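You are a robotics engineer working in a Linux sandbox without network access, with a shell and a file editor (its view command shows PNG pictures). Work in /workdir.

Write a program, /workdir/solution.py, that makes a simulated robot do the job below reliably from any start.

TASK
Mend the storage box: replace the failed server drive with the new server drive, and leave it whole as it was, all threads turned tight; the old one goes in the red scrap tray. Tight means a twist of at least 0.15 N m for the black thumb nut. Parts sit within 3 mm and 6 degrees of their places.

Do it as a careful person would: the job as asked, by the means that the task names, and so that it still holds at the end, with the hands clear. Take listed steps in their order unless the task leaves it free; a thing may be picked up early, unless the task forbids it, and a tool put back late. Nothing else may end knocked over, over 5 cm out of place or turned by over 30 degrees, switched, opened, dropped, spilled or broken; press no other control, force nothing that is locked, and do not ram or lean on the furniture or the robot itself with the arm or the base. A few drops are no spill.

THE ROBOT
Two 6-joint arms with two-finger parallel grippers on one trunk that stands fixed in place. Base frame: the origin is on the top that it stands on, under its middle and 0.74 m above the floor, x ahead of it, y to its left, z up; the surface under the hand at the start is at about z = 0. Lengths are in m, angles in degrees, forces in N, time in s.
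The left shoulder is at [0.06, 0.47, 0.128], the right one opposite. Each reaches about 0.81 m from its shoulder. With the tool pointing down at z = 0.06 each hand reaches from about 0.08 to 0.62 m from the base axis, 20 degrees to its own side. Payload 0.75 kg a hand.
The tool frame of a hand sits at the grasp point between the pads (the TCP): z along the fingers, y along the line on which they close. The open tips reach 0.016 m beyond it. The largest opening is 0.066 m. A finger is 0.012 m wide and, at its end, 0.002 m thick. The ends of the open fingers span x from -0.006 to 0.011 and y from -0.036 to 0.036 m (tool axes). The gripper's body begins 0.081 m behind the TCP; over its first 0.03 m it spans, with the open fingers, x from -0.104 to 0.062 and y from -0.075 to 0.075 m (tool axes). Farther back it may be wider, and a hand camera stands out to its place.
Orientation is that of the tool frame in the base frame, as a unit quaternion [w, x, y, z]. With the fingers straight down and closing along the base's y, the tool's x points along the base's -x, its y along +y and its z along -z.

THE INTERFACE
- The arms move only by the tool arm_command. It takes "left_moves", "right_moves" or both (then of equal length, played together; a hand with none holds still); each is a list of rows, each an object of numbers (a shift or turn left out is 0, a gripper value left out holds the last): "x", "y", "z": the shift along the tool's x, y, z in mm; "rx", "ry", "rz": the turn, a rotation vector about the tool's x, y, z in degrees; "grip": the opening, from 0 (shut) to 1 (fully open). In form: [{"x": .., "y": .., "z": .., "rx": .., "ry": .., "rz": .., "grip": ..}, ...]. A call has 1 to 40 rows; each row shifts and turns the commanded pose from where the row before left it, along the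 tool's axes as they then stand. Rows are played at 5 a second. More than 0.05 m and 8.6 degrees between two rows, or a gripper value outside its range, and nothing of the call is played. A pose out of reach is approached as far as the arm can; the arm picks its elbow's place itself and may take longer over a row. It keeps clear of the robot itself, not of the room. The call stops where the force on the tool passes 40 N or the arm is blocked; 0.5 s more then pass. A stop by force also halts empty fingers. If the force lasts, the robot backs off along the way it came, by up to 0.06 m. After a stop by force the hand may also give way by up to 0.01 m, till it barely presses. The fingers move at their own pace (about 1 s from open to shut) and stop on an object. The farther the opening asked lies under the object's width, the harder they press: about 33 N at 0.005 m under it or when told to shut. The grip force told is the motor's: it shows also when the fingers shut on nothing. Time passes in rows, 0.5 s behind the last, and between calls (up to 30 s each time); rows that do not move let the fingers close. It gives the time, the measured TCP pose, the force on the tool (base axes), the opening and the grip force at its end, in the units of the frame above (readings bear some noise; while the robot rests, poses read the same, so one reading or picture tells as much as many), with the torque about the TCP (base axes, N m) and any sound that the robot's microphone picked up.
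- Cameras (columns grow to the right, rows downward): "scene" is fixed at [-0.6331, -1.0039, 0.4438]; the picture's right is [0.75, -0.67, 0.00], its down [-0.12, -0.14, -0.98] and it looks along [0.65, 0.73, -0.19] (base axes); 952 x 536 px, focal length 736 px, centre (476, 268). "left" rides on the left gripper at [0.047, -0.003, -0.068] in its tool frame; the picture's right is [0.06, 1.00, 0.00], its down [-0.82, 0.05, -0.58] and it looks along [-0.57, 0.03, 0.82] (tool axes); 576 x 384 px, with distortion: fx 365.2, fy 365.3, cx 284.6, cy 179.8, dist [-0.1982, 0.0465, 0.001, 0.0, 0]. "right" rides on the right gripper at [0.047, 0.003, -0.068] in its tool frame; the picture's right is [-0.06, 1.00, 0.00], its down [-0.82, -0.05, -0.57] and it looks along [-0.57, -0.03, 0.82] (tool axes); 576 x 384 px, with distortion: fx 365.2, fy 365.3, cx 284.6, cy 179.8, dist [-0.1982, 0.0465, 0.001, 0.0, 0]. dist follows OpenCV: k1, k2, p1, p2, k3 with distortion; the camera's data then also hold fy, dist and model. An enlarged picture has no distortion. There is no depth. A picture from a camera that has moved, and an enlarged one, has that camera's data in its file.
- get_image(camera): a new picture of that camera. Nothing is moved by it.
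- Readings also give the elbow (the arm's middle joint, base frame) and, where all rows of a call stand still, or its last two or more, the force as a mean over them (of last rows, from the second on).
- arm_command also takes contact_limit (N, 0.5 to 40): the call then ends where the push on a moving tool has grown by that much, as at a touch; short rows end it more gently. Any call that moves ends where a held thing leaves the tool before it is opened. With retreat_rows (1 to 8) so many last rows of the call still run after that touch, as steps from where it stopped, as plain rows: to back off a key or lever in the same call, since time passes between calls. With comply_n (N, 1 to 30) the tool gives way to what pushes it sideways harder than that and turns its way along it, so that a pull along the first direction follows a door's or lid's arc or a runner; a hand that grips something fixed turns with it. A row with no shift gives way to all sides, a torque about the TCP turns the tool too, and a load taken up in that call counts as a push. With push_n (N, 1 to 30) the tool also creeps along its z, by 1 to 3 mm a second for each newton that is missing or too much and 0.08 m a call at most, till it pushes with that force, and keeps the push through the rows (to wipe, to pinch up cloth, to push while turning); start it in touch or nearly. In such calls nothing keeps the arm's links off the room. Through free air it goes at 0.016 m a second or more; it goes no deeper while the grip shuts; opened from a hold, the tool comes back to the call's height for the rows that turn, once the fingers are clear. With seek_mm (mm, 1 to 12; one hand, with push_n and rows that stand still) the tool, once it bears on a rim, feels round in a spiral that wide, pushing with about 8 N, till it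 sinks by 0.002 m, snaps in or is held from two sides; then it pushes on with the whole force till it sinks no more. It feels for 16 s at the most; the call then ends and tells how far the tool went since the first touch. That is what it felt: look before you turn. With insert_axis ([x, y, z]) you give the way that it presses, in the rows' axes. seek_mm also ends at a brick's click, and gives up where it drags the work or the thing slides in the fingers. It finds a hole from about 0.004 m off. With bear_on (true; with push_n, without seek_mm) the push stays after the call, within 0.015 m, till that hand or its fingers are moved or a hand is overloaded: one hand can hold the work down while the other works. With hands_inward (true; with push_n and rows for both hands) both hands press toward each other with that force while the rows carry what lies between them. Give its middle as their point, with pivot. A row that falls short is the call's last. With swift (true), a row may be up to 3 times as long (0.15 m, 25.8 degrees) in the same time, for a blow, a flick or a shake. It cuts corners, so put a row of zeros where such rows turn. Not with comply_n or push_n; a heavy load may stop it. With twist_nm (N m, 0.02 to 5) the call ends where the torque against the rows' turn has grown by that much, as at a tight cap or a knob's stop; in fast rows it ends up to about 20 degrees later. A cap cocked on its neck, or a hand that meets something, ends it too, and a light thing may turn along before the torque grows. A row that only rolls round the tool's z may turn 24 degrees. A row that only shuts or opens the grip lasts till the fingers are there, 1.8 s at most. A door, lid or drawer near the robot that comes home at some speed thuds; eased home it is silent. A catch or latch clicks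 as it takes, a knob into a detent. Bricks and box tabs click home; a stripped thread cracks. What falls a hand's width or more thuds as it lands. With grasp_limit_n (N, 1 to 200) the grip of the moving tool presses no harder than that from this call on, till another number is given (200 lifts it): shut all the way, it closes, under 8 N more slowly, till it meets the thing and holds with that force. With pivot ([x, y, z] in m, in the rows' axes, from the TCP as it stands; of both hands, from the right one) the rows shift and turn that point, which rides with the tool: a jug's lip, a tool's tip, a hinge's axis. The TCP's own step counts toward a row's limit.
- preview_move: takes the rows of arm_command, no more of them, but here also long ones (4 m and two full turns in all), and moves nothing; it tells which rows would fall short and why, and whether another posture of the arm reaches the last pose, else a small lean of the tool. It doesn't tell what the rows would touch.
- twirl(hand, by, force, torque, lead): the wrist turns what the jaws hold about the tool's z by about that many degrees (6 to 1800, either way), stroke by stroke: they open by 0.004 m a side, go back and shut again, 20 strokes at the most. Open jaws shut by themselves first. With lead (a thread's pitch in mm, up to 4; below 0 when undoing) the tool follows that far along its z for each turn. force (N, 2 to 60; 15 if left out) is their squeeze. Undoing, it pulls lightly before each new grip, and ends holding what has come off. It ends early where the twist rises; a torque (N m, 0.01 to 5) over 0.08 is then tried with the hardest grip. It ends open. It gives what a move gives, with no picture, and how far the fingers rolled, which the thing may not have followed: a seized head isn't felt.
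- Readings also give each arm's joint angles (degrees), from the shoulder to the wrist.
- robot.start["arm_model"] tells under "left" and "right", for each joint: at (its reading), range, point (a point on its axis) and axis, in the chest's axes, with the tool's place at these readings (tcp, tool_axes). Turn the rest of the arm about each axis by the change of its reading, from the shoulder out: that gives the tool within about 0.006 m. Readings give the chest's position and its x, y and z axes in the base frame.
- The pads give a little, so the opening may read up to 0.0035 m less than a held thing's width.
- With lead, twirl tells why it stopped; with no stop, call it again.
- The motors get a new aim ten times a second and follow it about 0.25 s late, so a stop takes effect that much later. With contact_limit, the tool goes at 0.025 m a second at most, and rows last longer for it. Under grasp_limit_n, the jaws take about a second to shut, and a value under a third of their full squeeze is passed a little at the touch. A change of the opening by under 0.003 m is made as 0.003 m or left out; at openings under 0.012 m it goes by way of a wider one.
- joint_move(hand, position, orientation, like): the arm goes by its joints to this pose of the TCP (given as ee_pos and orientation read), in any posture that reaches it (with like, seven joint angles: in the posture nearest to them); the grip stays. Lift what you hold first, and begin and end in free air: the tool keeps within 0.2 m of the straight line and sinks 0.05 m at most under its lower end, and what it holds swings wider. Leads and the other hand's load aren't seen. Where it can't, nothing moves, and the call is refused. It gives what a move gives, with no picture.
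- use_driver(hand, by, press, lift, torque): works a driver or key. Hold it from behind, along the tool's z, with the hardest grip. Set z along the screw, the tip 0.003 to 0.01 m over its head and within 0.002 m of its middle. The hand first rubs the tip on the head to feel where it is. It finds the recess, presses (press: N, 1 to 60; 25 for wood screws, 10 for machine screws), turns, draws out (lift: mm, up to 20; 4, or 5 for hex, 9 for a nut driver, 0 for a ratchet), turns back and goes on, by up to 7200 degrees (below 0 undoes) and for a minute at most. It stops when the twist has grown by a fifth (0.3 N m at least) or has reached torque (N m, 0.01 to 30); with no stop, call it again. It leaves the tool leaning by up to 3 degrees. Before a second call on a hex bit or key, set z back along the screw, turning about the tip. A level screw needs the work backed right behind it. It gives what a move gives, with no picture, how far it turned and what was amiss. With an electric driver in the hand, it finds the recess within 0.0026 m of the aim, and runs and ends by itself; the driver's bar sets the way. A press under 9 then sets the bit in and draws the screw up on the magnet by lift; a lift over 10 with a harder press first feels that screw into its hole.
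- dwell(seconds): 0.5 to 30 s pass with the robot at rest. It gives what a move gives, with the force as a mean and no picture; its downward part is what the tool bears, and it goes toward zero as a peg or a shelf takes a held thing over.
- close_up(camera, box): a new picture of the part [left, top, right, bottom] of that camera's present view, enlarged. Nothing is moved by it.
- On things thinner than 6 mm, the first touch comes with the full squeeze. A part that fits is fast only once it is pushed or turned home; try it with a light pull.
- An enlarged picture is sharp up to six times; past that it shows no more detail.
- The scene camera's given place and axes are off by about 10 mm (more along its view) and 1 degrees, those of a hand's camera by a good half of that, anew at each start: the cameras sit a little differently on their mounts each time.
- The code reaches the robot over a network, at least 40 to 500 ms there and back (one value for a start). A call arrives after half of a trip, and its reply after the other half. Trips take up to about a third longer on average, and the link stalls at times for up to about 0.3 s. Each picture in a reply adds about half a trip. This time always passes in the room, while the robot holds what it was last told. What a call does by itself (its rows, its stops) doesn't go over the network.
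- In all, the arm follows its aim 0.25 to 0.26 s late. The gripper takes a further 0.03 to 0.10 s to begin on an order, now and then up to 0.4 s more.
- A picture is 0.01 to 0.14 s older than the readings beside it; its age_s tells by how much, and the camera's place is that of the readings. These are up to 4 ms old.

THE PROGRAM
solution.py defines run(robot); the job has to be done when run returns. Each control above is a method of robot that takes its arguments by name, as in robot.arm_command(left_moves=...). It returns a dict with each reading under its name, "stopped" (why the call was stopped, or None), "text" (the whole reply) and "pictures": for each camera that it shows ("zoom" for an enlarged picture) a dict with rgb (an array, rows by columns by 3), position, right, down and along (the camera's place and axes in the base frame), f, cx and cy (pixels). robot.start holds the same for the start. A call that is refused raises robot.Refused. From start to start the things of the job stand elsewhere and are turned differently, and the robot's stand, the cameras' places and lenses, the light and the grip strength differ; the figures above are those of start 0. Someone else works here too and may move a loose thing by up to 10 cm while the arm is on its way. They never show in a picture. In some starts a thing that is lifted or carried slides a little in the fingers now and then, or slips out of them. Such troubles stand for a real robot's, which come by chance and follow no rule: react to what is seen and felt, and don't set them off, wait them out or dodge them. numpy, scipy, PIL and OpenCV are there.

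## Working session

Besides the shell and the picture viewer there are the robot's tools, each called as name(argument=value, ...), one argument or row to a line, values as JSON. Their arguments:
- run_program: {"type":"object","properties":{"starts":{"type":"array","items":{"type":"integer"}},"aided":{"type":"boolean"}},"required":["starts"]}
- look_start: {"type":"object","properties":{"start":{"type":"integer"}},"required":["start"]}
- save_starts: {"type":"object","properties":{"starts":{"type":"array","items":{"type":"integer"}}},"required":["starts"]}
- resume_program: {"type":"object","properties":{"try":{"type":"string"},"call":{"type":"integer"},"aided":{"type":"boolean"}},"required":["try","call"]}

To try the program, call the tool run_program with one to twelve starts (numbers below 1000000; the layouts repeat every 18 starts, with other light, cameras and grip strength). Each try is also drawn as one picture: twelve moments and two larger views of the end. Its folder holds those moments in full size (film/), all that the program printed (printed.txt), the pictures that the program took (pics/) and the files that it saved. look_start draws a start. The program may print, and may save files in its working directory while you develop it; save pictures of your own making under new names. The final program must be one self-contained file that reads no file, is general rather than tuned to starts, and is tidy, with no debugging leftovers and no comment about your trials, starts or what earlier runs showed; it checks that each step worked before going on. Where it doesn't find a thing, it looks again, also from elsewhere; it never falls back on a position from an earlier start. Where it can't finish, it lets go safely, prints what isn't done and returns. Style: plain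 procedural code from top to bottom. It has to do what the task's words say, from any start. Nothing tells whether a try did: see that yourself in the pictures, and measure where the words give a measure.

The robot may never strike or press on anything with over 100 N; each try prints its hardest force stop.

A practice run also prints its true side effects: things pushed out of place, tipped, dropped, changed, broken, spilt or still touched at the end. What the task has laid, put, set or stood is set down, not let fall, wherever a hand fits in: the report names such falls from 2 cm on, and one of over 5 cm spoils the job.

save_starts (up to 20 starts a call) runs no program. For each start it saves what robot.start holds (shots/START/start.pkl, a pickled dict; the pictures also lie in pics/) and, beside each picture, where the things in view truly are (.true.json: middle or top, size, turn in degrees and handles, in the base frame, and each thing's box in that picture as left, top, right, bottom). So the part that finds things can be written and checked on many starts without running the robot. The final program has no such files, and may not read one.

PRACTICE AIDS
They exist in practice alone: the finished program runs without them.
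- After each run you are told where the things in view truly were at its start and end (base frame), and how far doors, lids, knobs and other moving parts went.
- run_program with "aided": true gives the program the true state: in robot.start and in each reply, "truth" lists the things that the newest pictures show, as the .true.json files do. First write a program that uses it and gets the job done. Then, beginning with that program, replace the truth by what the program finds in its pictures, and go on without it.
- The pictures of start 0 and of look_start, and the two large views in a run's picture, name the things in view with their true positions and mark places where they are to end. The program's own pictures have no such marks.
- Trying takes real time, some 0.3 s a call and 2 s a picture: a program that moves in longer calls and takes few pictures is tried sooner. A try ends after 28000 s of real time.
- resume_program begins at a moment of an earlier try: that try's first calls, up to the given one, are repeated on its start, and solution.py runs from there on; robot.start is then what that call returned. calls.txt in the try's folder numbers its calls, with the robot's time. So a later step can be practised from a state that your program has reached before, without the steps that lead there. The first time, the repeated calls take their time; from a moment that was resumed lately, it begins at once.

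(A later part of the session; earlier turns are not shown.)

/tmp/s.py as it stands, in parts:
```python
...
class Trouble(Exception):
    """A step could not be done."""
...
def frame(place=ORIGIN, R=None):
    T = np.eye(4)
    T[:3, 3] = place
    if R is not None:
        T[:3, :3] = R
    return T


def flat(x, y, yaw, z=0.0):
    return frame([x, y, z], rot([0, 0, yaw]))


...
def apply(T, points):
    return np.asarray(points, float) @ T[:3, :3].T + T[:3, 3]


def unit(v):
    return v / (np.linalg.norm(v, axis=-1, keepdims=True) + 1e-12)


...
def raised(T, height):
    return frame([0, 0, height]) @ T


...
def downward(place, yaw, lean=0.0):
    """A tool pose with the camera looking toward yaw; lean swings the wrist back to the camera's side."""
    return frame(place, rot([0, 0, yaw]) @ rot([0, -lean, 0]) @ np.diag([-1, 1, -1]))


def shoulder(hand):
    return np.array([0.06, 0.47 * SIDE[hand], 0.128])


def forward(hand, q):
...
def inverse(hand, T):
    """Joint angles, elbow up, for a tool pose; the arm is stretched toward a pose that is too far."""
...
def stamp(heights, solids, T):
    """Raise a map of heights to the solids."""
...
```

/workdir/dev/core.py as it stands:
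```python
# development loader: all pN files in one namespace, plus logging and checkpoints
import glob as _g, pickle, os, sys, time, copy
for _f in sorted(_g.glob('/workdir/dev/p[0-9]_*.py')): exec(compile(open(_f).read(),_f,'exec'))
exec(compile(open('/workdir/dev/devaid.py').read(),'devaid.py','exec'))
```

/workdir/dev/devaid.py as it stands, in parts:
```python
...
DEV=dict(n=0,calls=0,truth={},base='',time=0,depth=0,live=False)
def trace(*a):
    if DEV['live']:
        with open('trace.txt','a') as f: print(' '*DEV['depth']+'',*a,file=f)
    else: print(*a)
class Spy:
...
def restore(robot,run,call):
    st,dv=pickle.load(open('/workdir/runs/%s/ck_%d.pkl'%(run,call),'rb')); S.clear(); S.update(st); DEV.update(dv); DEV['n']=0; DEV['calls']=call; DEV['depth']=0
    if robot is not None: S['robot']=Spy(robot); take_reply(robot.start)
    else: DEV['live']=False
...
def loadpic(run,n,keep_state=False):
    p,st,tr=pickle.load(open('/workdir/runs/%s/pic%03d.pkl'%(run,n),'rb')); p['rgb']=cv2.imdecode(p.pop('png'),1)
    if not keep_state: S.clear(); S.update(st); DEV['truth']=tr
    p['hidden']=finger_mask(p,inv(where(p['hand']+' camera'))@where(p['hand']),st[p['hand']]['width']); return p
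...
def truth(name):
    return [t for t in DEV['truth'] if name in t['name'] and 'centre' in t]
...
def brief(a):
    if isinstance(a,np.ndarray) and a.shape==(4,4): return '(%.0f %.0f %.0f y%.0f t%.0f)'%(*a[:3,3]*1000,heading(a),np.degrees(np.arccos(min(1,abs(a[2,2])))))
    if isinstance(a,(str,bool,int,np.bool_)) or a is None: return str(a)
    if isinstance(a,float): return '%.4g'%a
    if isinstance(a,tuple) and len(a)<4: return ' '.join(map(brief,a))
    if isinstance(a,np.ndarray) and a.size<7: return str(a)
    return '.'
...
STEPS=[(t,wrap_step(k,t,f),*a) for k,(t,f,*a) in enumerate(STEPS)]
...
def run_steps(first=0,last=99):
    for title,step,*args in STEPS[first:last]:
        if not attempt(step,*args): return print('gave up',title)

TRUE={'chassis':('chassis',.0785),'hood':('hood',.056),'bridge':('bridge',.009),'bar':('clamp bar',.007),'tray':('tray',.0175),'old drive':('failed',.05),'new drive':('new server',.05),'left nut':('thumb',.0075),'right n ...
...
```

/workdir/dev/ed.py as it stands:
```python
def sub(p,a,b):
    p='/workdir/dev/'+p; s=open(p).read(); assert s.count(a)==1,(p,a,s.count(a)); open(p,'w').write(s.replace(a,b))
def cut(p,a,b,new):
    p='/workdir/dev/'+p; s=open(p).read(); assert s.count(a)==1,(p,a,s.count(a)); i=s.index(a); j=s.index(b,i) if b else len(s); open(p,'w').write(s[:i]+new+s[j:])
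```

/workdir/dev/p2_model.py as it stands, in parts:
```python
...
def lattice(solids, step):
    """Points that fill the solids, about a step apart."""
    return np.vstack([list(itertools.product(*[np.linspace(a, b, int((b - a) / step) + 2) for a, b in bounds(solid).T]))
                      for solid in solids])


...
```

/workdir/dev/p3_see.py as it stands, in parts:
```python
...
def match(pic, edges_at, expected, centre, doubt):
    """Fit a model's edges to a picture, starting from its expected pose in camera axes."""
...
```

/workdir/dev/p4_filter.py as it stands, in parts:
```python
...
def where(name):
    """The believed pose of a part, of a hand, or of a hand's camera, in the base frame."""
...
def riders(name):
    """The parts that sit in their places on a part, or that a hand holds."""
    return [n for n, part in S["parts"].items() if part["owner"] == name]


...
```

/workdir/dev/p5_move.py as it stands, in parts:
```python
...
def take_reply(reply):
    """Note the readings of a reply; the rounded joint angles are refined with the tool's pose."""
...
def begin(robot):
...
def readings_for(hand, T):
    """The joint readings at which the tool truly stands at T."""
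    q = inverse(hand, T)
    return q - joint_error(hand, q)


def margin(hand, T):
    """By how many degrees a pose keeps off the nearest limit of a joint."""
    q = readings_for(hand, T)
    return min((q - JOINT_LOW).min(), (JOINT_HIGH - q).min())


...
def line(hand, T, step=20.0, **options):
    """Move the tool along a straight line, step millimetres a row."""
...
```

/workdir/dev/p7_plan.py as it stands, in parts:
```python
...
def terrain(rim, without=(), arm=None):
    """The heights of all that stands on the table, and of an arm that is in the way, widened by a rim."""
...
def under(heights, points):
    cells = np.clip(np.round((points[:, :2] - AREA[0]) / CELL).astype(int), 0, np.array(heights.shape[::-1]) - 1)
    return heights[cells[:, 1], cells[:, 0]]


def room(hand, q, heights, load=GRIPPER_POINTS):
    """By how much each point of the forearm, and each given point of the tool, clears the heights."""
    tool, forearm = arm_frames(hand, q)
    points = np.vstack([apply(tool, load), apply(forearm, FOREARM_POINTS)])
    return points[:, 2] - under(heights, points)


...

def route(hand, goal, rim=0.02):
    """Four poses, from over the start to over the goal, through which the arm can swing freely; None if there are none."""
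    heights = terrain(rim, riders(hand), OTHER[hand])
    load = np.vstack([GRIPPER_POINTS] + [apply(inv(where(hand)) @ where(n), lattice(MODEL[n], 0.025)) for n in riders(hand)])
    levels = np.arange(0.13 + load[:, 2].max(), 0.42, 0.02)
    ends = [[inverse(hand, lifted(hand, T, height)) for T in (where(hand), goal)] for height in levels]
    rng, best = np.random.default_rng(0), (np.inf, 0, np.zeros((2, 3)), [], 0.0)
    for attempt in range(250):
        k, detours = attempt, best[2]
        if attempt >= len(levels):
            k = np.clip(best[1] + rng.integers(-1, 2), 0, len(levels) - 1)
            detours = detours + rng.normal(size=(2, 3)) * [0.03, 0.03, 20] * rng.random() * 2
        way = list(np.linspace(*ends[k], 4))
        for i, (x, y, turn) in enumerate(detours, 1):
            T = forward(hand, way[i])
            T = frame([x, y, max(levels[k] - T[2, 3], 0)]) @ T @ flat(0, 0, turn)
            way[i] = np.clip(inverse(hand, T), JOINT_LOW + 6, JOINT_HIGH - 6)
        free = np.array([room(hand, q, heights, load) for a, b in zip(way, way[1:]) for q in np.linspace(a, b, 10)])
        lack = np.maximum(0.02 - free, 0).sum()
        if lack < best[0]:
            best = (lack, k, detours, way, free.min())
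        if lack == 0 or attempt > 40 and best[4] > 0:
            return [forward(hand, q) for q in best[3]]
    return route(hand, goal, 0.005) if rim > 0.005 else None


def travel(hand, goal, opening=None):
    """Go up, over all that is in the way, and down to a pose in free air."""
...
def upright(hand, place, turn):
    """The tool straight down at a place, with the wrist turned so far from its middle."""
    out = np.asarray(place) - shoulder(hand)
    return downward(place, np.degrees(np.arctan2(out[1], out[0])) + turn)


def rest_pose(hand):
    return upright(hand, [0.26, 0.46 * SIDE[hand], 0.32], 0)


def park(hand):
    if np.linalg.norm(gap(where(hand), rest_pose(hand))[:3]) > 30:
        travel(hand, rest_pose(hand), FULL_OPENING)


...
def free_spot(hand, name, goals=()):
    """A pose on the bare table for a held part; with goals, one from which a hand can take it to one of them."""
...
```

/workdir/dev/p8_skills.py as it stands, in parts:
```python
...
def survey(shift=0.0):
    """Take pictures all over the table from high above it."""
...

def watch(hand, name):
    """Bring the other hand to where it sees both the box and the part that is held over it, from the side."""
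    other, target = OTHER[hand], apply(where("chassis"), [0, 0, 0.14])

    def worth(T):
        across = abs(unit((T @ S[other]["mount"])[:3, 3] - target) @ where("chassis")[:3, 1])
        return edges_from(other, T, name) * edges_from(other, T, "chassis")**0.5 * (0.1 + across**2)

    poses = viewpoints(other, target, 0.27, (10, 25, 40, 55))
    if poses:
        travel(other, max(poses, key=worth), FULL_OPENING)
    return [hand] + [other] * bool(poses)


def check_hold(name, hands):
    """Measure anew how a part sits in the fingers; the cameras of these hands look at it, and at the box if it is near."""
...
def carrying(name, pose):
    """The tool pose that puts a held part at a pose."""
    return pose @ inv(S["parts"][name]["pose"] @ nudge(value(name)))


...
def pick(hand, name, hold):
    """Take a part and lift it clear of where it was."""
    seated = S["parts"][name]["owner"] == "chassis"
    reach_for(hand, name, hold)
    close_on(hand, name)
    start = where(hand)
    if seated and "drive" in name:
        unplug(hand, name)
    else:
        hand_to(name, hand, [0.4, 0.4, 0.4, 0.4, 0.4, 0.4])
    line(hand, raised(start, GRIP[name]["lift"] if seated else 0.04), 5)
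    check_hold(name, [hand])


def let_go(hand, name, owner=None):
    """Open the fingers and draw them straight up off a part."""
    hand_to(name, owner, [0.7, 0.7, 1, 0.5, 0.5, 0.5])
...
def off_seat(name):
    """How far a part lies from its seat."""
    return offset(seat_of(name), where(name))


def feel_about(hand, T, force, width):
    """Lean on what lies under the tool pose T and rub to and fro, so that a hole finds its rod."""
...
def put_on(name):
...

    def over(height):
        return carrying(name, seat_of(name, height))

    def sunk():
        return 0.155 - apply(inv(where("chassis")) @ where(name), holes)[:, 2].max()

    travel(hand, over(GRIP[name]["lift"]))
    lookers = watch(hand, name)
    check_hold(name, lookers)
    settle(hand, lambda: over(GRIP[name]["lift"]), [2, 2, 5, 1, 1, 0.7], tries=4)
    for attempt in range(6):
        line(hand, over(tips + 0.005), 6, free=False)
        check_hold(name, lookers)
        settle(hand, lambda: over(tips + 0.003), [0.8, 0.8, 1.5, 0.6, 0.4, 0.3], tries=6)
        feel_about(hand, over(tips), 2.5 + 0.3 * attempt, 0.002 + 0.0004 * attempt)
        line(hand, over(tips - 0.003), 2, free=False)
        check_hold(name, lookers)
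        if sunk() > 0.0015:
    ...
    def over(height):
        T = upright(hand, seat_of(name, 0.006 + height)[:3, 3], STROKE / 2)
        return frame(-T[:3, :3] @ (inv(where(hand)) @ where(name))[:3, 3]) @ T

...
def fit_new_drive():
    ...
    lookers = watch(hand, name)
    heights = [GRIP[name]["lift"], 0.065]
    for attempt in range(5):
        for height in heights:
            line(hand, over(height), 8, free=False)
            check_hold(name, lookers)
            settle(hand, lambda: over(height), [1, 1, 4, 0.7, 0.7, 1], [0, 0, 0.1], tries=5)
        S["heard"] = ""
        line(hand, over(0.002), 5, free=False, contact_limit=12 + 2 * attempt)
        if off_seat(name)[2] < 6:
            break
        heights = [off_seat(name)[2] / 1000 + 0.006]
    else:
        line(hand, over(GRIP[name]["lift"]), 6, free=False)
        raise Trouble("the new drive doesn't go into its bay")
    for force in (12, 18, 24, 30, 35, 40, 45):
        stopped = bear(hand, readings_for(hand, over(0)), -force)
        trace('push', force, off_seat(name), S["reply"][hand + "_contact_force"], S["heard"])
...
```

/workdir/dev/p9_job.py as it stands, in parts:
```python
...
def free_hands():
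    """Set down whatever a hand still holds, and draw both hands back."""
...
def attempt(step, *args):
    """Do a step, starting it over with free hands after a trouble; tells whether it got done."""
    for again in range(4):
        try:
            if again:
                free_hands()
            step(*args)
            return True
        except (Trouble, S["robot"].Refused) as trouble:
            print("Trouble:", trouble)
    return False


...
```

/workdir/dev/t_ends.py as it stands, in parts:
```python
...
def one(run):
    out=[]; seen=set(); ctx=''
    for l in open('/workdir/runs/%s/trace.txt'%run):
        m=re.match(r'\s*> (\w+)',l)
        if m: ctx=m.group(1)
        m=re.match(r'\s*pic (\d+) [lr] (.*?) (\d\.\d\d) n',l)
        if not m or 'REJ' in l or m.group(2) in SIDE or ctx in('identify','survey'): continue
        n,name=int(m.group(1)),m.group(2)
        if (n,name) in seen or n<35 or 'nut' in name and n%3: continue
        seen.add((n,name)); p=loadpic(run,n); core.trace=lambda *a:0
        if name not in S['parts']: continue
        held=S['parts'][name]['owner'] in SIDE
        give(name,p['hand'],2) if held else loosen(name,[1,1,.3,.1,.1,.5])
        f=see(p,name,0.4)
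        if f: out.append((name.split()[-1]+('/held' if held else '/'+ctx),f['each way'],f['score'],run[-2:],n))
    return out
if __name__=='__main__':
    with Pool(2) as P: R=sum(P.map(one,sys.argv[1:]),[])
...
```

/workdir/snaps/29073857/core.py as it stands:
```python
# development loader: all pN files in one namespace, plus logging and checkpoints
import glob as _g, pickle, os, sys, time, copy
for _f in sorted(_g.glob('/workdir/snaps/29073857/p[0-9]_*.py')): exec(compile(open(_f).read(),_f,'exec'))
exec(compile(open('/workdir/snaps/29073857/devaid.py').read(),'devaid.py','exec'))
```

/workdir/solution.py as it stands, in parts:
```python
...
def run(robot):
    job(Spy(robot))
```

View /workdir/pics/a.png

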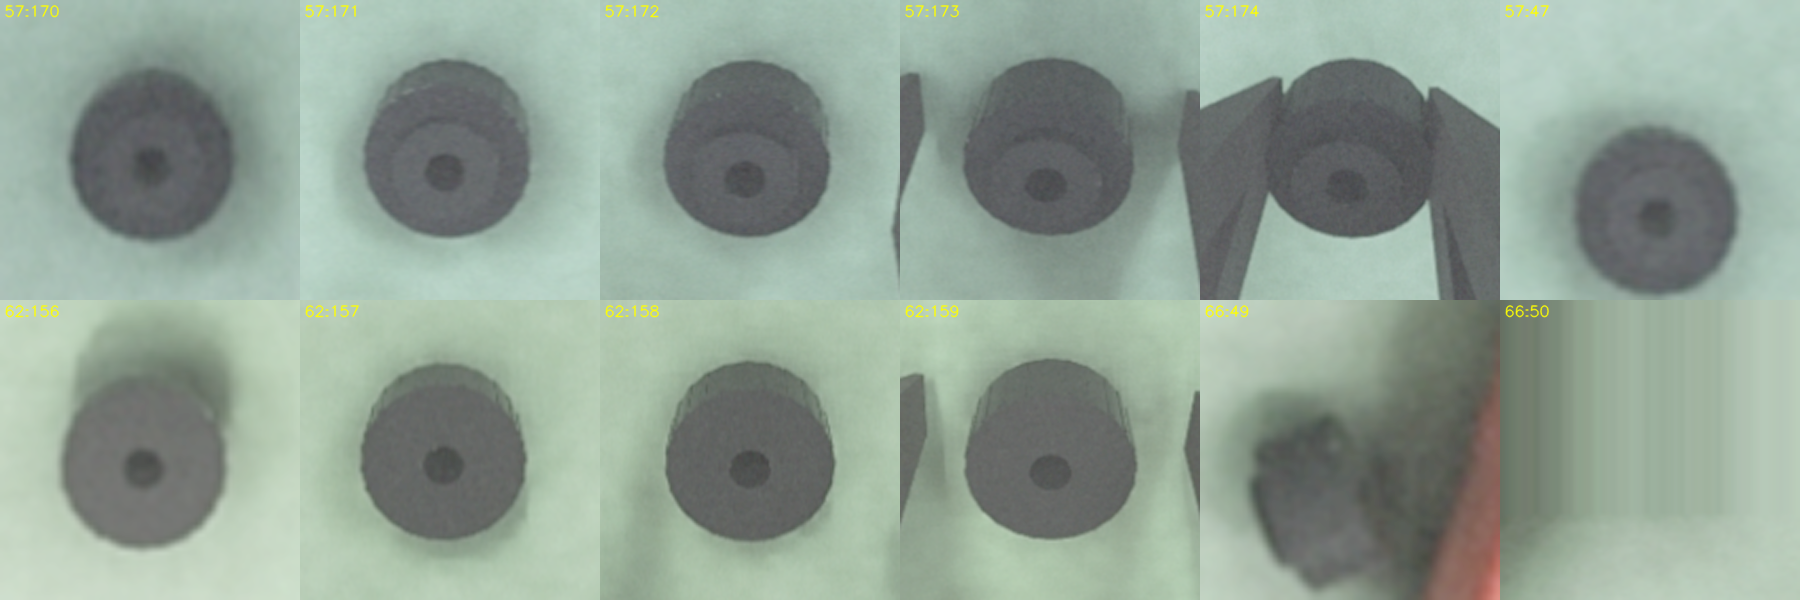

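```bash
cd /workdir/dev; python3 - <<'E'
from ed import *
sub('p7_plan.py','''    if np.linalg.norm(gap(where(hand), rest_pose(hand))[:3]) > 30:
        travel(hand, rest_pose(hand), FULL_OPENING)''','''    """Draw a hand back; if the other arm bars its way, that goes first."""
    if np.linalg.norm(gap(where(hand), rest_pose(hand))[:3]) > 30:
        if not riders(OTHER[hand]) and not route(hand, rest_pose(hand)):
            travel(OTHER[hand], rest_pose(OTHER[hand]), FULL_OPENING)
        travel(hand, rest_pose(hand), FULL_OPENING)''')
sub('p8_skills.py','''def watch(hand, name):
    """Bring the other hand to where it sees both the box and the part that is held over it, from the side."""''','''def watch(hand, name, axis):
    """Bring the other hand to where it sees both the box and the part held over it, looking along an axis of the box."""''')
sub('p8_skills.py','''@ where("chassis")[:3, 1])
        return edges_from''','''@ where("chassis")[:3, axis])
        return edges_from''')
sub('p8_skills.py','''    lookers = watch(hand, name)
    check_hold(name, lookers)
    settle''','''    lookers = watch(hand, name, 1)
    check_hold(name, lookers)
    settle''')
sub('p8_skills.py','''    lookers = watch(hand, name)
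    heights''','''    lookers = watch(hand, name, 0)
    heights''')
sub('p8_skills.py','''        line(hand, over(0.002), 5, free=False, contact_limit=12 + 2 * attempt)
        if off_seat(name)[2] < 6:''','''        line(hand, over(0.002), 5, free=False, contact_limit=12)
        if off_seat(name)[2] > 6:
            feel_about(hand, over(off_seat(name)[2] / 1000), 4, 0.003 + 0.0007 * attempt)
            line(hand, over(0.002), 5, free=False, contact_limit=12 + 2 * attempt)
        if off_seat(name)[2] < 6:''')
sub('p8_skills.py','''        check_hold(name, [hand])
        line(hand, over(0.004), 5)''','''        check_hold(name, [hand])
        held = inv(where(hand)) @ where(name)
        if np.linalg.norm(held[:2, 3]) > 0.003 or held[2, 2] > -np.cos(np.radians(5)):
            raise Trouble("the %s sits askew in the fingers" % name)
        line(hand, over(0.004), 5)''')
sub('p9_job.py','for again in range(4):','for again in range(6):')
open('devaid.py','a').write('''
# ---- injected drops (practice only): DEV['drop'] = rows of carrying left before the fingers let go
_command=command
def command(hand,rows,free=True,**o):
    if riders(hand) and DEV.get('drop') is not None and len(rows)>2 and DEV.get('dropname',riders(hand)[0]) in riders(hand):
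        k=DEV['drop']; DEV['drop']-=len(rows)-2
        if DEV['drop']<0:
            DEV['drop']=None; rows=[dict(r) for r in rows[:k+3]]; rows[k]['grip']=min(1,(S[hand]['width']+0.012)/0.066)
            take_reply(S['robot'].arm_command(**{hand+'_moves':rows+[{'x':0}]*2})); n=riders(hand)[0]
            trace('INJECTED DROP',n,brief(where(n))); DEV['dropped']=brief(where(n)); rows=[{'grip':0}]; free=True; o={}
    return _command(hand,rows,free,**o)
def true_of(name):
    S['robot'].get_image(camera='scene'); c=truth(TRUE[name][0])
    for h in SIDE:
        S['robot'].get_image(camera=h); c=c+truth(TRUE[name][0])
    return min(c,key=lambda t:np.linalg.norm(np.array(t['centre'])[:2]-where(name)[:2,3])) if c else None
def exp_drops(robot):
    import random; begin(Spy(robot)); run_steps(0,2); rnd=random.Random(int(1e4*abs(robot.start['left_ee_pos'][0]))); cases=[]
    for k,name,rows in ((2,'left nut',45),(3,'right nut',45),(4,'hood',60),(5,None,0),(6,'bridge',50),(7,'bar',50),(8,None,0),(9,'old drive',55),(10,'new drive',50)):
        if not name: run_steps(k,k+1); continue
        DEV['drop']=rnd.randrange(12,rows); DEV['dropname']=name; DEV['dropped']=None
        try: STEPS[k][1](*STEPS[k][2:])
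        except (Trouble,robot.Refused) as e: print(e,end='; ')
        if not DEV['dropped']: print(name,'not dropped'); free_hands(); continue
        free_hands(); first=DEV['n']+1; survey(); t=true_of(name); print('from',DEV['dropped'],'->',t and (t['centre'],t['tilt']),'pics',first)
        cases.append((name,first,t)); pickle.dump(cases,open('cases.pkl','wb')); DEV['drop']=None
        if t is None: continue
        if np.linalg.norm(np.array(t['centre'])[:2]-where('chassis')[:2,3])<0.13 and t['centre'][2]>0.07: return
        S['heights']=stamp(S['heights'],[box(-500*max(t['size']),500*max(t['size']),-500*max(t['size']),500*max(t['size']),0,2000*t['centre'][2],'dark')],flat(*t['centre'][:2],0))
        put(name,flat(9,9,0),FIXED)
''')
E
python3 - <<'E'
import sys; sys.path.insert(0,'/workdir/dev')
from core import *
loadpic('043_start66',50); print(truth('thumb'))
E
./snap.sh "exp_drops(robot)"
```

```text
[{'name': 'black thumb nut', 'centre': [0.4, 0.285, 0.011], 'size': [0.024, 0.024, 0.015], 'yaw': -54.0, 'tilt': 90, 'foot_top_z': [-0.005, 0.027]}, {'name': 'black thumb nut', 'centre': [0.218, -0.131, 0.158], 'size': [0.024, 0.024, 0.015], 'yaw': -67.0, 'tilt': 0, 'foot_top_z': [0.151, 0.166]}]
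/workdir/snaps/29082129
```

run_program(
  starts=[72,73,76,78,79,80],
  aided=true,
)

```text
start 72: the program ran to its end; ended at 1478 s after 659 calls; force stops 0; side effects: none; picture: runs/044_start72/film.png
truly, at the start (base frame, m): storage box chassis middle [0.154, 0.017, 0.079], turned -76.0 degrees; storage box hood middle [0.154, 0.017, 0.125], turned -76.0 degrees; new server drive middle [0.158, -0.245, 0.054], turned -90.0 degrees; black thumb nut middle [0.132, 0.105, 0.158], turned -76.0 degrees; black thumb nut middle [0.176, -0.07, 0.158], turned -76.0 degrees; red scrap tray middle [0.193, 0.245, 0.018], turned -90.0 degrees; leaflet middle [0.457, -0.28, 0.133], turned -93.0 degrees
truly, at the end (base frame, m): storage box chassis middle [0.154, 0.017, 0.079], turned -76.0 degrees; orange clamp bar middle [0.425, -0.608, 0.007], turned -16.0 degrees; fan bridge middle [0.372, 0.202, 0.106], turned -49.0 degrees; storage box hood middle [0.384, 0.253, 0.075], turned -39.0 degrees; server drive middle [0.141, 0.07, 0.066], turned -76.0 degrees; server drive middle [0.15, 0.035, 0.066], turned -76.0 degrees; new server drive middle [0.158, -0.245, 0.054], turned -90.0 degrees; server drive middle [0.167, -0.035, 0.066], turned -76.0 degrees; black thumb nut middle [-0.011, -0.136, 0.008], turned 108.0 degrees; failed server drive middle [0.158, -0.016, 0.107], turned -76.0 degrees; leaflet middle [0.457, -0.28, 0.133], turned -93.0 degrees; red scrap tray middle [0.191, 0.245, 0.018], turned -89.0 degrees
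step 2 #158 the left nut has slipped out of the fingers; from (427 181 108 y0 t1) -> ([0.409, 0.252, 0.008], 0) pics 47
step 3 #293 the right nut has slipped out of the fingers; from (415 -416 314 y93 t1) -> ([-0.011, -0.136, 0.008], 180) pics 83
step 4 #367 the hood has slipped out of the fingers; from (396 340 191 y-14 t2) -> ([0.383, 0.256, 0.075], 9) pics 112
step 6 #443 the bridge has slipped out of the fingers; from (402 279 196 y-37 t1) -> ([0.372, 0.202, 0.106], 10) pics 141
step 7 #516 the bar has slipped out of the fingers; from (427 -597 322 y3 t1) -> ([0.425, -0.608, 0.007], 0) pics 170
step 9 #603 the old drive has slipped out of the fingers; from (176 71 169 y-67 t1) -> ([0.158, -0.016, 0.107], 27) pics 202

start 73: the program crashed; ended at 1378 s after 613 calls; force stops 0; side effects: wj nas failed was dropped, not set down; wj nas bar was dropped, not set down; wj nas fans was dropped, not set down; picture: runs/044_start73/film.png
truly, at the start (base frame, m): storage box chassis middle [0.199, -0.046, 0.079], turned -81.0 degrees; storage box hood middle [0.199, -0.046, 0.125], turned -81.0 degrees; new server drive middle [0.158, -0.245, 0.054], turned -90.0 degrees; black thumb nut middle [0.185, 0.043, 0.158], turned -81.0 degrees; black thumb nut middle [0.212, -0.135, 0.158], turned -81.0 degrees; leaflet middle [0.51, -0.297, 0.133], turned -104.0 degrees; red scrap tray middle [0.193, 0.245, 0.018], turned -90.0 degrees
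truly, at the end (base frame, m): storage box chassis middle [0.199, -0.046, 0.079], turned -81.0 degrees; orange clamp bar middle [0.279, -0.086, 0.007], turned 101.0 degrees; fan bridge middle [0.059, -0.066, 0.009], turned -104.0 degrees; storage box hood middle [0.31, -0.643, 0.056], turned 0.0 degrees; server drive middle [0.19, 0.007, 0.066], turned -81.0 degrees; server drive middle [0.196, -0.028, 0.066], turned -81.0 degrees; new server drive middle [0.158, -0.245, 0.054], turned -90.0 degrees; server drive middle [0.207, -0.099, 0.066], turned -81.0 degrees; black thumb nut middle [0.188, 0.144, 0.011], turned -116.0 degrees; black thumb nut middle [0.124, -0.34, 0.011], turned 20.0 degrees; failed server drive middle [0.21, -0.19, 0.032], turned -59.0 degrees; scrap tray top [0.193, 0.245, 0.004], turned -90.0 degrees; leaflet middle [0.51, -0.297, 0.133], turned -104.0 degrees; red scrap tray middle [0.193, 0.245, 0.018], turned -90.0 degrees
step 2 #159 the left nut has slipped out of the fingers; from (382 140 167 y18 t1) -> ([0.188, 0.144, 0.011], 90) pics 47
step 3 #300 the right nut has slipped out of the fingers; from (214 -134 307 y-143 t0) -> ([0.124, -0.34, 0.011], 90) pics 83
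step 4 #371 row 1 steps farther than a row can; nothing moved; from (311 -215 302 y5 t9) -> ([0.31, -0.643, 0.056], 0) pics 114
step 6 #452 the bridge has slipped out of the fingers; from (197 -47 191 y-81 t0) -> ([0.059, -0.066, 0.009], 0) pics 144
step 7 #526 the bar has slipped out of the fingers; from (315 -15 188 y35 t0) -> ([0.277, -0.087, 0.007], 0) pics 173
step 9 #608 there is no free spot for the old drive; old drive not dropped
Traceback (most recent call last):
  File "solution.py", line 5, in run
    exp_drops(robot)
    ~~~~~~~~~^^^^^^^
  File "devaid.py", line 156, in exp_drops
  File "devaid.py", line 81, in g
  File "/workdir/snaps/29082129/p9_job.py", line 56, in free_hands
    lay_aside(hand, name)
    ~~~~~~~~~^^^^^^^^^^^^
  File "/workdir/snaps/29082129/p8_skills.py", line 226, in lay_aside
    set_down(hand, name, free_spot(hand, name, goals))
    ~~~~~~~~^^^^^^^^^^^^^^^^^^^^^^^^^^^^^^^^^^^^^^^^^^
  File "devaid.py", line 81, in g
  File "/workdir/snaps/29082129/p8_skills.py", line 214, in set_down
    travel(hand, carrying(name, raised(pose, 0.04)))
    ~~~~~~^^^^^^^^^^^^^^^^^^^^^^^^^^^^^^^^^^^^^^^^^^
  File "devaid.py", line 81, in g
  File "/workdir/snaps/29082129/p7_plan.py", line 77, in travel
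    swing(hand, poses[1:], opening)
    ~~~~~^^^^^^^^^^^^^^^^^^^^^^^^^^
  File "/workdir/snaps/29082129/p5_move.py", line 145, in swing
    play(hand, part, opening)
    ~~~~^^^^^^^^^^^^^^^^^^^^^
  File "/workdir/snaps/29082129/p5_move.py", line 103, in play
    if command(hand, rows, free, **options):
       ~~~~~~~^^^^^^^^^^^^^^^^^^^^^^^^^^^^^
  File "devaid.py", line 143, in command
  File "/workdir/snaps/29082129/p5_move.py", line 84, in command
    raise Trouble("the %s has slipped out of the fingers" % name)
core.Trouble: the old drive has slipped out of the fingers

start 76: the program ran to its end; ended at 1198 s after 503 calls; force stops 0; side effects: none; picture: runs/044_start76/film.png
truly, at the start (base frame, m): storage box chassis middle [0.222, -0.031, 0.079], turned -152.0 degrees; storage box hood middle [0.222, -0.031, 0.125], turned -152.0 degrees; new server drive middle [0.158, -0.245, 0.054], turned -90.0 degrees; black thumb nut middle [0.301, 0.01, 0.158], turned -152.0 degrees; black thumb nut middle [0.142, -0.073, 0.158], turned -152.0 degrees; scrap tray top [0.193, 0.245, 0.004], turned -90.0 degrees; red scrap tray middle [0.193, 0.245, 0.018], turned -90.0 degrees; leaflet middle [0.562, -0.26, 0.133], turned -77.0 degrees
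truly, at the end (base frame, m): storage box chassis middle [0.222, -0.03, 0.079], turned -152.0 degrees; orange clamp bar middle [0.222, -0.03, 0.123], turned -151.0 degrees; fan bridge middle [0.221, -0.031, 0.139], turned -152.0 degrees; storage box hood middle [0.284, -0.459, 0.052], turned 159.0 degrees; server drive middle [0.269, -0.005, 0.066], turned -152.0 degrees; server drive middle [0.237, -0.022, 0.066], turned -152.0 degrees; new server drive middle [0.158, -0.245, 0.054], turned -90.0 degrees; server drive middle [0.174, -0.056, 0.066], turned -152.0 degrees; black thumb nut middle [0.522, 0.039, 0.011], turned 63.0 degrees; black thumb nut middle [0.02, -0.322, 0.011], turned 152.0 degrees; failed server drive middle [0.206, -0.039, 0.066], turned -152.0 degrees; scrap tray top [0.193, 0.245, 0.004], turned -90.0 degrees; red scrap tray middle [0.193, 0.245, 0.018], turned -90.0 degrees; leaflet middle [0.562, -0.26, 0.133], turned -77.0 degrees
step 2 #166 the left nut has slipped out of the fingers; from (430 218 132 y-1 t0) -> ([0.522, 0.039, 0.011], 90) pics 47
step 3 #304 the right nut has slipped out of the fingers; from (394 -437 211 y61 t0) -> ([0.02, -0.322, 0.011], 90) pics 83
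step 4 #377 the hood has slipped out of the fingers; from (337 -329 269 y161 t4) -> ([0.284, -0.459, 0.052], 90) pics 112
step 6 #447 the bridge has slipped out of the fingers; from (229 -30 275 y-150 t0) -> ([0.221, -0.031, 0.139], 0) pics 141

start 78: the program crashed; ended at 1038 s after 438 calls; force stops 0; side effects: none; picture: runs/044_start78/film.png
truly, at the start (base frame, m): storage box chassis middle [0.146, -0.011, 0.079], turned -74.0 degrees; storage box hood middle [0.146, -0.011, 0.125], turned -74.0 degrees; new server drive middle [0.108, -0.245, 0.054], turned -90.0 degrees; black thumb nut middle [0.121, 0.075, 0.158], turned -74.0 degrees; black thumb nut middle [0.171, -0.098, 0.158], turned -74.0 degrees; red scrap tray middle [0.143, 0.245, 0.018], turned -90.0 degrees; leaflet middle [0.396, -0.327, 0.133], turned -98.0 degrees
truly, at the end (base frame, m): storage box chassis middle [0.146, -0.011, 0.079], turned -74.0 degrees; orange clamp bar middle [0.146, -0.011, 0.123], turned -74.0 degrees; fan bridge middle [0.146, -0.011, 0.139], turned -74.0 degrees; storage box hood middle [0.323, 0.044, 0.052], turned -30.0 degrees; server drive middle [0.131, 0.04, 0.066], turned -74.0 degrees; server drive middle [0.141, 0.006, 0.066], turned -74.0 degrees; new server drive middle [0.108, -0.245, 0.054], turned -90.0 degrees; server drive middle [0.161, -0.063, 0.066], turned -74.0 degrees; black thumb nut middle [0.317, 0.213, 0.008], turned 78.0 degrees; black thumb nut middle [0.272, -0.351, 0.008], turned -165.0 degrees; failed server drive middle [0.151, -0.029, 0.066], turned -74.0 degrees; scrap tray top [0.143, 0.245, 0.004], turned -90.0 degrees; leaflet middle [0.397, -0.327, 0.133], turned -98.0 degrees;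 red scrap tray middle [0.143, 0.245, 0.018], turned -90.0 degrees
step 2 #160 the left nut has slipped out of the fingers; from (372 141 58 y-0 t0) -> ([0.317, 0.213, 0.008], 0) pics 47
step 3 #300 the right nut has slipped out of the fingers; from (314 -192 307 y174 t1) -> ([0.272, -0.351, 0.008], 0) pics 83
step 4 #371 the left arm falls short; Traceback (most recent call last):
  File "<frozen runpy>", line 203, in _run_module_as_main
  File "<frozen runpy>", line 88, in _run_code
  File "solution.py", line 5, in run
    exp_drops(robot)
    ~~~~~~~~~^^^^^^^
  File "devaid.py", line 157, in exp_drops
  File "devaid.py", line 81, in g
  File "/workdir/snaps/29082129/p9_job.py", line 56, in free_hands
    lay_aside(hand, name)
    ~~~~~~~~~^^^^^^^^^^^^
  File "/workdir/snaps/29082129/p8_skills.py", line 226, in lay_aside
    set_down(hand, name, free_spot(hand, name, goals))
    ~~~~~~~~^^^^^^^^^^^^^^^^^^^^^^^^^^^^^^^^^^^^^^^^^^
  File "devaid.py", line 81, in g
  File "/workdir/snaps/29082129/p8_skills.py", line 222, in set_down
    locate(name, hand)
    ~~~~~~^^^^^^^^^^^^
  File "devaid.py", line 81, in g
  File "/workdir/snaps/29082129/p8_skills.py", line 65, in locate
    raise Trouble("the %s can't be found" % name)
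core.Trouble: the hood can't be found

start 79: the program crashed; ended at 898 s after 428 calls; force stops 0; side effects: wj scrap tray was pushed out of place; picture: runs/044_start79/film.png
truly, at the start (base frame, m): storage box chassis middle [0.182, 0.002, 0.079], turned -46.0 degrees; storage box hood middle [0.182, 0.002, 0.125], turned -46.0 degrees; new server drive middle [0.258, -0.145, 0.054], turned -90.0 degrees; black thumb nut middle [0.119, 0.067, 0.158], turned -46.0 degrees; black thumb nut middle [0.244, -0.062, 0.158], turned -46.0 degrees; scrap tray top [0.334, 0.23, 0.004], turned -98.0 degrees; red scrap tray middle [0.334, 0.23, 0.018], turned -98.0 degrees; leaflet middle [0.519, -0.181, 0.133], turned -71.0 degrees
truly, at the end (base frame, m): storage box chassis middle [0.181, 0.001, 0.079], turned -47.0 degrees; orange clamp bar middle [0.181, 0.001, 0.123], turned -47.0 degrees; fan bridge middle [0.181, 0.001, 0.139], turned -47.0 degrees; storage box hood middle [0.567, 0.511, 0.052], turned 111.0 degrees; server drive middle [0.144, 0.04, 0.066], turned -47.0 degrees; server drive middle [0.169, 0.014, 0.066], turned -47.0 degrees; new server drive middle [0.258, -0.145, 0.054], turned -90.0 degrees; server drive middle [0.218, -0.038, 0.066], turned -47.0 degrees; black thumb nut middle [0.228, 0.128, 0.008], turned -167.0 degrees; black thumb nut middle [0.486, -0.622, 0.008], turned 20.0 degrees; failed server drive middle [0.193, -0.012, 0.066], turned -47.0 degrees; scrap tray top [0.363, 0.1, 0.004], turned -91.0 degrees; leaflet middle [0.519, -0.181, 0.133], turned -71.0 degrees
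step 2 #162 the left nut has slipped out of the fingers; from (305 203 211 y40 t1) -> ([0.228, 0.128, 0.008], 180) pics 47
step 3 #293 the right nut has slipped out of the fingers; from (403 -418 293 y50 t1) -> ([0.486, -0.622, 0.008], 0) pics 83
step 4 #365 the left arm falls short; Traceback (most recent call last):
  File "<frozen runpy>", line 203, in _run_module_as_main
  File "<frozen runpy>", line 88, in _run_code
  File "solution.py", line 5, in run
    exp_drops(robot)
    ~~~~~~~~~^^^^^^^
  File "devaid.py", line 157, in exp_drops
  File "devaid.py", line 81, in g
  File "/workdir/snaps/29082129/p9_job.py", line 56, in free_hands
    lay_aside(hand, name)
    ~~~~~~~~~^^^^^^^^^^^^
  File "/workdir/snaps/29082129/p8_skills.py", line 226, in lay_aside
    set_down(hand, name, free_spot(hand, name, goals))
    ~~~~~~~~^^^^^^^^^^^^^^^^^^^^^^^^^^^^^^^^^^^^^^^^^^
  File "devaid.py", line 81, in g
  File "/workdir/snaps/29082129/p8_skills.py", line 222, in set_down
    locate(name, hand)
    ~~~~~~^^^^^^^^^^^^
  File "devaid.py", line 81, in g
  File "/workdir/snaps/29082129/p8_skills.py", line 65, in locate
    raise Trouble("the %s can't be found" % name)
core.Trouble: the hood can't be found

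start 80: the program ran to its end; ended at 866 s after 422 calls; force stops 0; side effects: none; picture: runs/044_start80/film.png
truly, at the start (base frame, m): storage box chassis middle [0.248, -0.067, 0.079], turned -63.0 degrees; storage box hood middle [0.248, -0.067, 0.125], turned -63.0 degrees; new server drive middle [0.258, -0.245, 0.054], turned -90.0 degrees; black thumb nut middle [0.207, 0.013, 0.158], turned -63.0 degrees; black thumb nut middle [0.289, -0.147, 0.158], turned -63.0 degrees; scrap tray top [0.293, 0.245, 0.004], turned -90.0 degrees; red scrap tray middle [0.293, 0.245, 0.018], turned -90.0 degrees; leaflet middle [0.612, -0.269, 0.133], turned -81.0 degrees
truly, at the end (base frame, m): storage box chassis middle [0.248, -0.067, 0.079], turned -63.0 degrees; storage box hood middle [0.247, -0.067, 0.134], turned -60.0 degrees; new server drive middle [0.258, -0.245, 0.054], turned -90.0 degrees; black thumb nut middle [0.527, 0.216, 0.008], turned 53.0 degrees; black thumb nut middle [0.529, -0.443, 0.008], turned -4.0 degrees; scrap tray top [0.293, 0.245, 0.004], turned -90.0 degrees; red scrap tray middle [0.293, 0.245, 0.018], turned -90.0 degrees
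step 2 #162 the left nut has slipped out of the fingers; from (469 248 151 y18 t1) -> ([0.527, 0.216, 0.008], 0) pics 47
step 3 #294 the right nut has slipped out of the fingers; from (406 -462 203 y51 t1) -> ([0.529, -0.443, 0.008], 0) pics 83
step 4 #366 the hood has slipped out of the fingers; from (253 -90 228 y-44 t1) -> ([0.247, -0.067, 0.134], 0) pics 112
```

```bash
cd /workdir/dev
python3 - <<'E'
from ed import *
sub('p7_plan.py','''def route(hand, goal, rim=0.02):
    """Four poses, from over the start to over the goal, through which the arm can swing freely; None if there are none."""
    heights = terrain(rim, riders(hand), OTHER[hand])
    load = np.vstack([GRIPPER_POINTS] + [apply(inv(where(hand)) @ where(n), lattice(MODEL[n], 0.025)) for n in riders(hand)])
''','''def load_of(hand):
    """Points that fill a gripper and what it holds, in the tool's axes."""
    return np.vstack([GRIPPER_POINTS] + [apply(inv(where(hand)) @ where(n), lattice(MODEL[n], 0.025)) for n in riders(hand)])


def low_route(hand, goal):
    """Poses, from over the start to over the goal, that carry a part as low as the things under it allow; or None."""
    heights, load = terrain(0.025, riders(hand), OTHER[hand]), load_of(hand)
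    direct = [forward(hand, q) for q in np.linspace(inverse(hand, where(hand)), inverse(hand, goal), 40)]
    bulges, best = np.minimum(1, 1.5 * np.sin(np.linspace(0, np.pi, 40))), (np.inf, None)
    for inward, turn in itertools.product((0, 0.05, 0.1, 0.2, -0.05), (0, 40, -40)):
        poses = []
        for T, bulge in zip(direct, bulges):
            out = (T[:3, 3] - shoulder(hand)) * [1, 1, 0]
            T = frame(-unit(out) * bulge * min(inward, np.linalg.norm(out) - 0.28)) @ T @ flat(0, 0, turn * bulge)
            poses.append(raised(T, 0.03 + (under(heights, apply(T, load)) - apply(T, load)[:, 2]).max()))
        needed = np.array([T[2, 3] for T in poses])
        needed[[0, -1]] = np.maximum(needed[[0, -1]], [where(hand)[2, 3], goal[2, 3]])
        steps = [0] + [np.linalg.norm(gap(A, B) * [1, 1, 0, 2, 2, 2]) / 1000 for A, B in zip(poses, poses[1:])]
        along = np.cumsum(steps)
        z = (needed - 1.3 * np.maximum(np.abs(along - along[:, None]) - max(steps), 0)).max(1)
        poses = [raised(T, height - T[2, 3]) for T, height in zip(poses, z)]
        cost = z**2 @ steps
        if cost < best[0] and all(margin(hand, T) > 1 and room(hand, inverse(hand, T), heights, load).min() > 0.02 for T in poses):
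            best = (cost, poses)
    return best[1]


def route(hand, goal, rim=0.02):
    """Poses, from over the start to over the goal, through which the arm can swing freely; None if there are none."""
    low = riders(hand) and low_route(hand, goal)
    if low:
        return low
    heights, load = terrain(rim, riders(hand), OTHER[hand]), load_of(hand)
''')
E
cat > t_low.py <<'E'
# replays the loaded travels of logged runs offline: height profile of the old and the new way
from core import *
import core,re,time
from multiprocessing import Pool
def profile(hand,poses,goal,name):
    hold=inv(where(hand))@where(name); P=[where(hand)]+poses+[goal]; pts=[]
    for A,B in zip(P,P[1:]):
        qs=np.linspace(inverse(hand,A),inverse(hand,B),8); Ts=[forward(hand,q) for q in qs]
        pts+=[(max(np.linalg.norm(gap(a,b)[:3])/28,np.linalg.norm(gap(a,b)[3:])/6.5),(a@hold)[2,3]) for a,b in zip(Ts,Ts[1:])]
    r,z=np.array(pts).T; return '%2d/%2d/%2d'%(r.sum(),r[z>0.08].sum(),z.max()*100)
def one(run):
    core.trace=lambda *a:0; out=[]; L=open('/workdir/runs/%s/trace.txt'%run).read().split('\n'); ck=sorted(int(m) for m in re.findall(r'CHECKPOINT call (\d+)','\n'.join(L))); last=None; done=set()
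    H=pickle.load(open('/workdir/runs/%s/ck_%d.pkl'%(run,ck[1]),'rb'))[0]['heights']
    for l in L:
        m=re.match(r'\s*pic (\d+)',l)
        if m: last=int(m.group(1))
        m=re.match(r'\s*> set_down (left|right) (.*?) \(',l)
        if m and m.group(2) not in done and 'drive' not in m.group(2):
            hand,name=m.groups(); done.add(name); loadpic(run,last); S['heights']=H; S['barred']=[]
            if 'nut' in name:
                S[hand]['q']=readings_for(hand,raised(upright(hand,where(name)[:3,3],-150),0.045)); put(name,inv(raised(downward(ORIGIN,0),0.0195)),FIXED,hand)
            if S['parts'][name]['owner']!=hand: continue
            t=time.time()
            try: spot=free_spot(hand,name)
            except Trouble: out.append(name+' NOSPOT'); continue
            goal=carrying(name,raised(spot,0.04)); new=low_route(hand,goal); keep=core.low_route; core.low_route=lambda *a:None; old=route(hand,goal); core.low_route=keep
            out.append('%s %s(%d,%d) %s>%s'%(name.replace(' nut',''),hand[0],spot[0,3]*100,spot[1,3]*100,old and profile(hand,old,goal,name),new and profile(hand,new,goal,name)))
    return run[-2:]+' '+' | '.join(out)
if __name__=='__main__':
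    with Pool(2) as P: print('\n'.join(P.map(one,sys.argv[1:])))
E
export OMP_NUM_THREADS=1 OPENBLAS_NUM_THREADS=1; time python3 t_low.py $(cd ../runs; ls -d 043*)
```

```text
57 left l(36,56) 41/40/21>38/11/20 | right l(50,54) 38/36/18>35/10/18 | hood l(26,70) 29/28/19>25/ 9/18 | bridge l(52,36) 32/31/21>31/ 9/18 | bar l(32,16) 23/22/19>22/19/18
58 left l(42,22) 39/38/21>None | right r(34,-57) 29/28/21>24/11/20 | hood r(32,-35) 33/32/24>23/13/18 | bridge r(28,-67) 47/45/33>40/32/18 | bar r(50,-63) 53/52/32>43/37/18
59 left l(34,36) 42/41/21>37/12/20 | right r(32,-61) 36/34/30>29/19/21 | hood r(48,-63) 51/50/29>None | bridge l(50,34) 32/31/19>32/ 9/18 | bar l(36,52) 30/29/20>27/ 8/18
60 left l(36,14) 42/41/20>38/16/18 | right r(28,-67) 39/38/31>33/32/30 | hood l(38,30) 20/20/19>17/ 9/18 | bridge l(36,56) 31/30/20>27/23/18 | bar l(52,48) 30/29/18>30/22/18
61 left l(36,44) 42/41/21>38/ 9/18 | right r(36,-51) 31/30/29>20/ 8/18 | hood l(52,46) 42/41/24>23/ 9/18 | bridge l(32,64) 33/33/20>30/16/18 | bar l(22,74) 40/39/20>33/ 9/18
62 left l(50,34) 41/40/20>42/ 8/18 | right r(36,-55) 19/18/18>18/ 8/18 | hood r(36,-41) 38/38/20>33/31/18 | bridge r(28,-67) 41/40/32>25/21/18 | bar r(6,-15) 24/24/19>24/12/18
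63 left l(42,18) 40/39/20>37/13/20 | right r(34,-57) 21/20/18>19/ 8/18 | hood r(46,-65) 53/52/25>36/22/18 | bridge r(34,-33) 35/35/19>32/18/18 | bar r(16,-73) 52/50/30>47/24/18
64 left l(40,20) 41/40/20>40/ 9/20 | right r(40,-11) 16/15/18>13/10/18 | hood r(52,-31) 33/32/19>29/15/18 | bridge l(34,36) 22/21/21>22/ 8/18 | bar l(46,52) 30/29/19>33/ 8/18
65 left r(26,-69) 40/39/28>32/25/21 | right r(38,-73) 34/33/29>26/19/21 | hood r(32,-7) 32/31/20>30/18/18 | bridge r(12,-77) 44/42/31>32/20/21 | bar r(32,-61) 34/33/30>25/23/21
66 left l(50,38) 42/41/20>41/ 8/18
67 left l(48,30) 39/38/20>35/11/20 | right r(36,-51) 19/18/18>18/ 7/18 | hood r(32,-35) 18/17/20>22/10/19
68 left l(44,24) 39/38/20>36/11/20 | right r(34,-59) 32/31/31>24/19/18 | hood r(50,-61) 45/44/31>None | bridge r(28,-31) 37/36/20>34/28/18 | bar r(10,-7) 30/29/19>26/25/18
real	0m10.686s
user	0m19.141s
sys	0m0.158s
```

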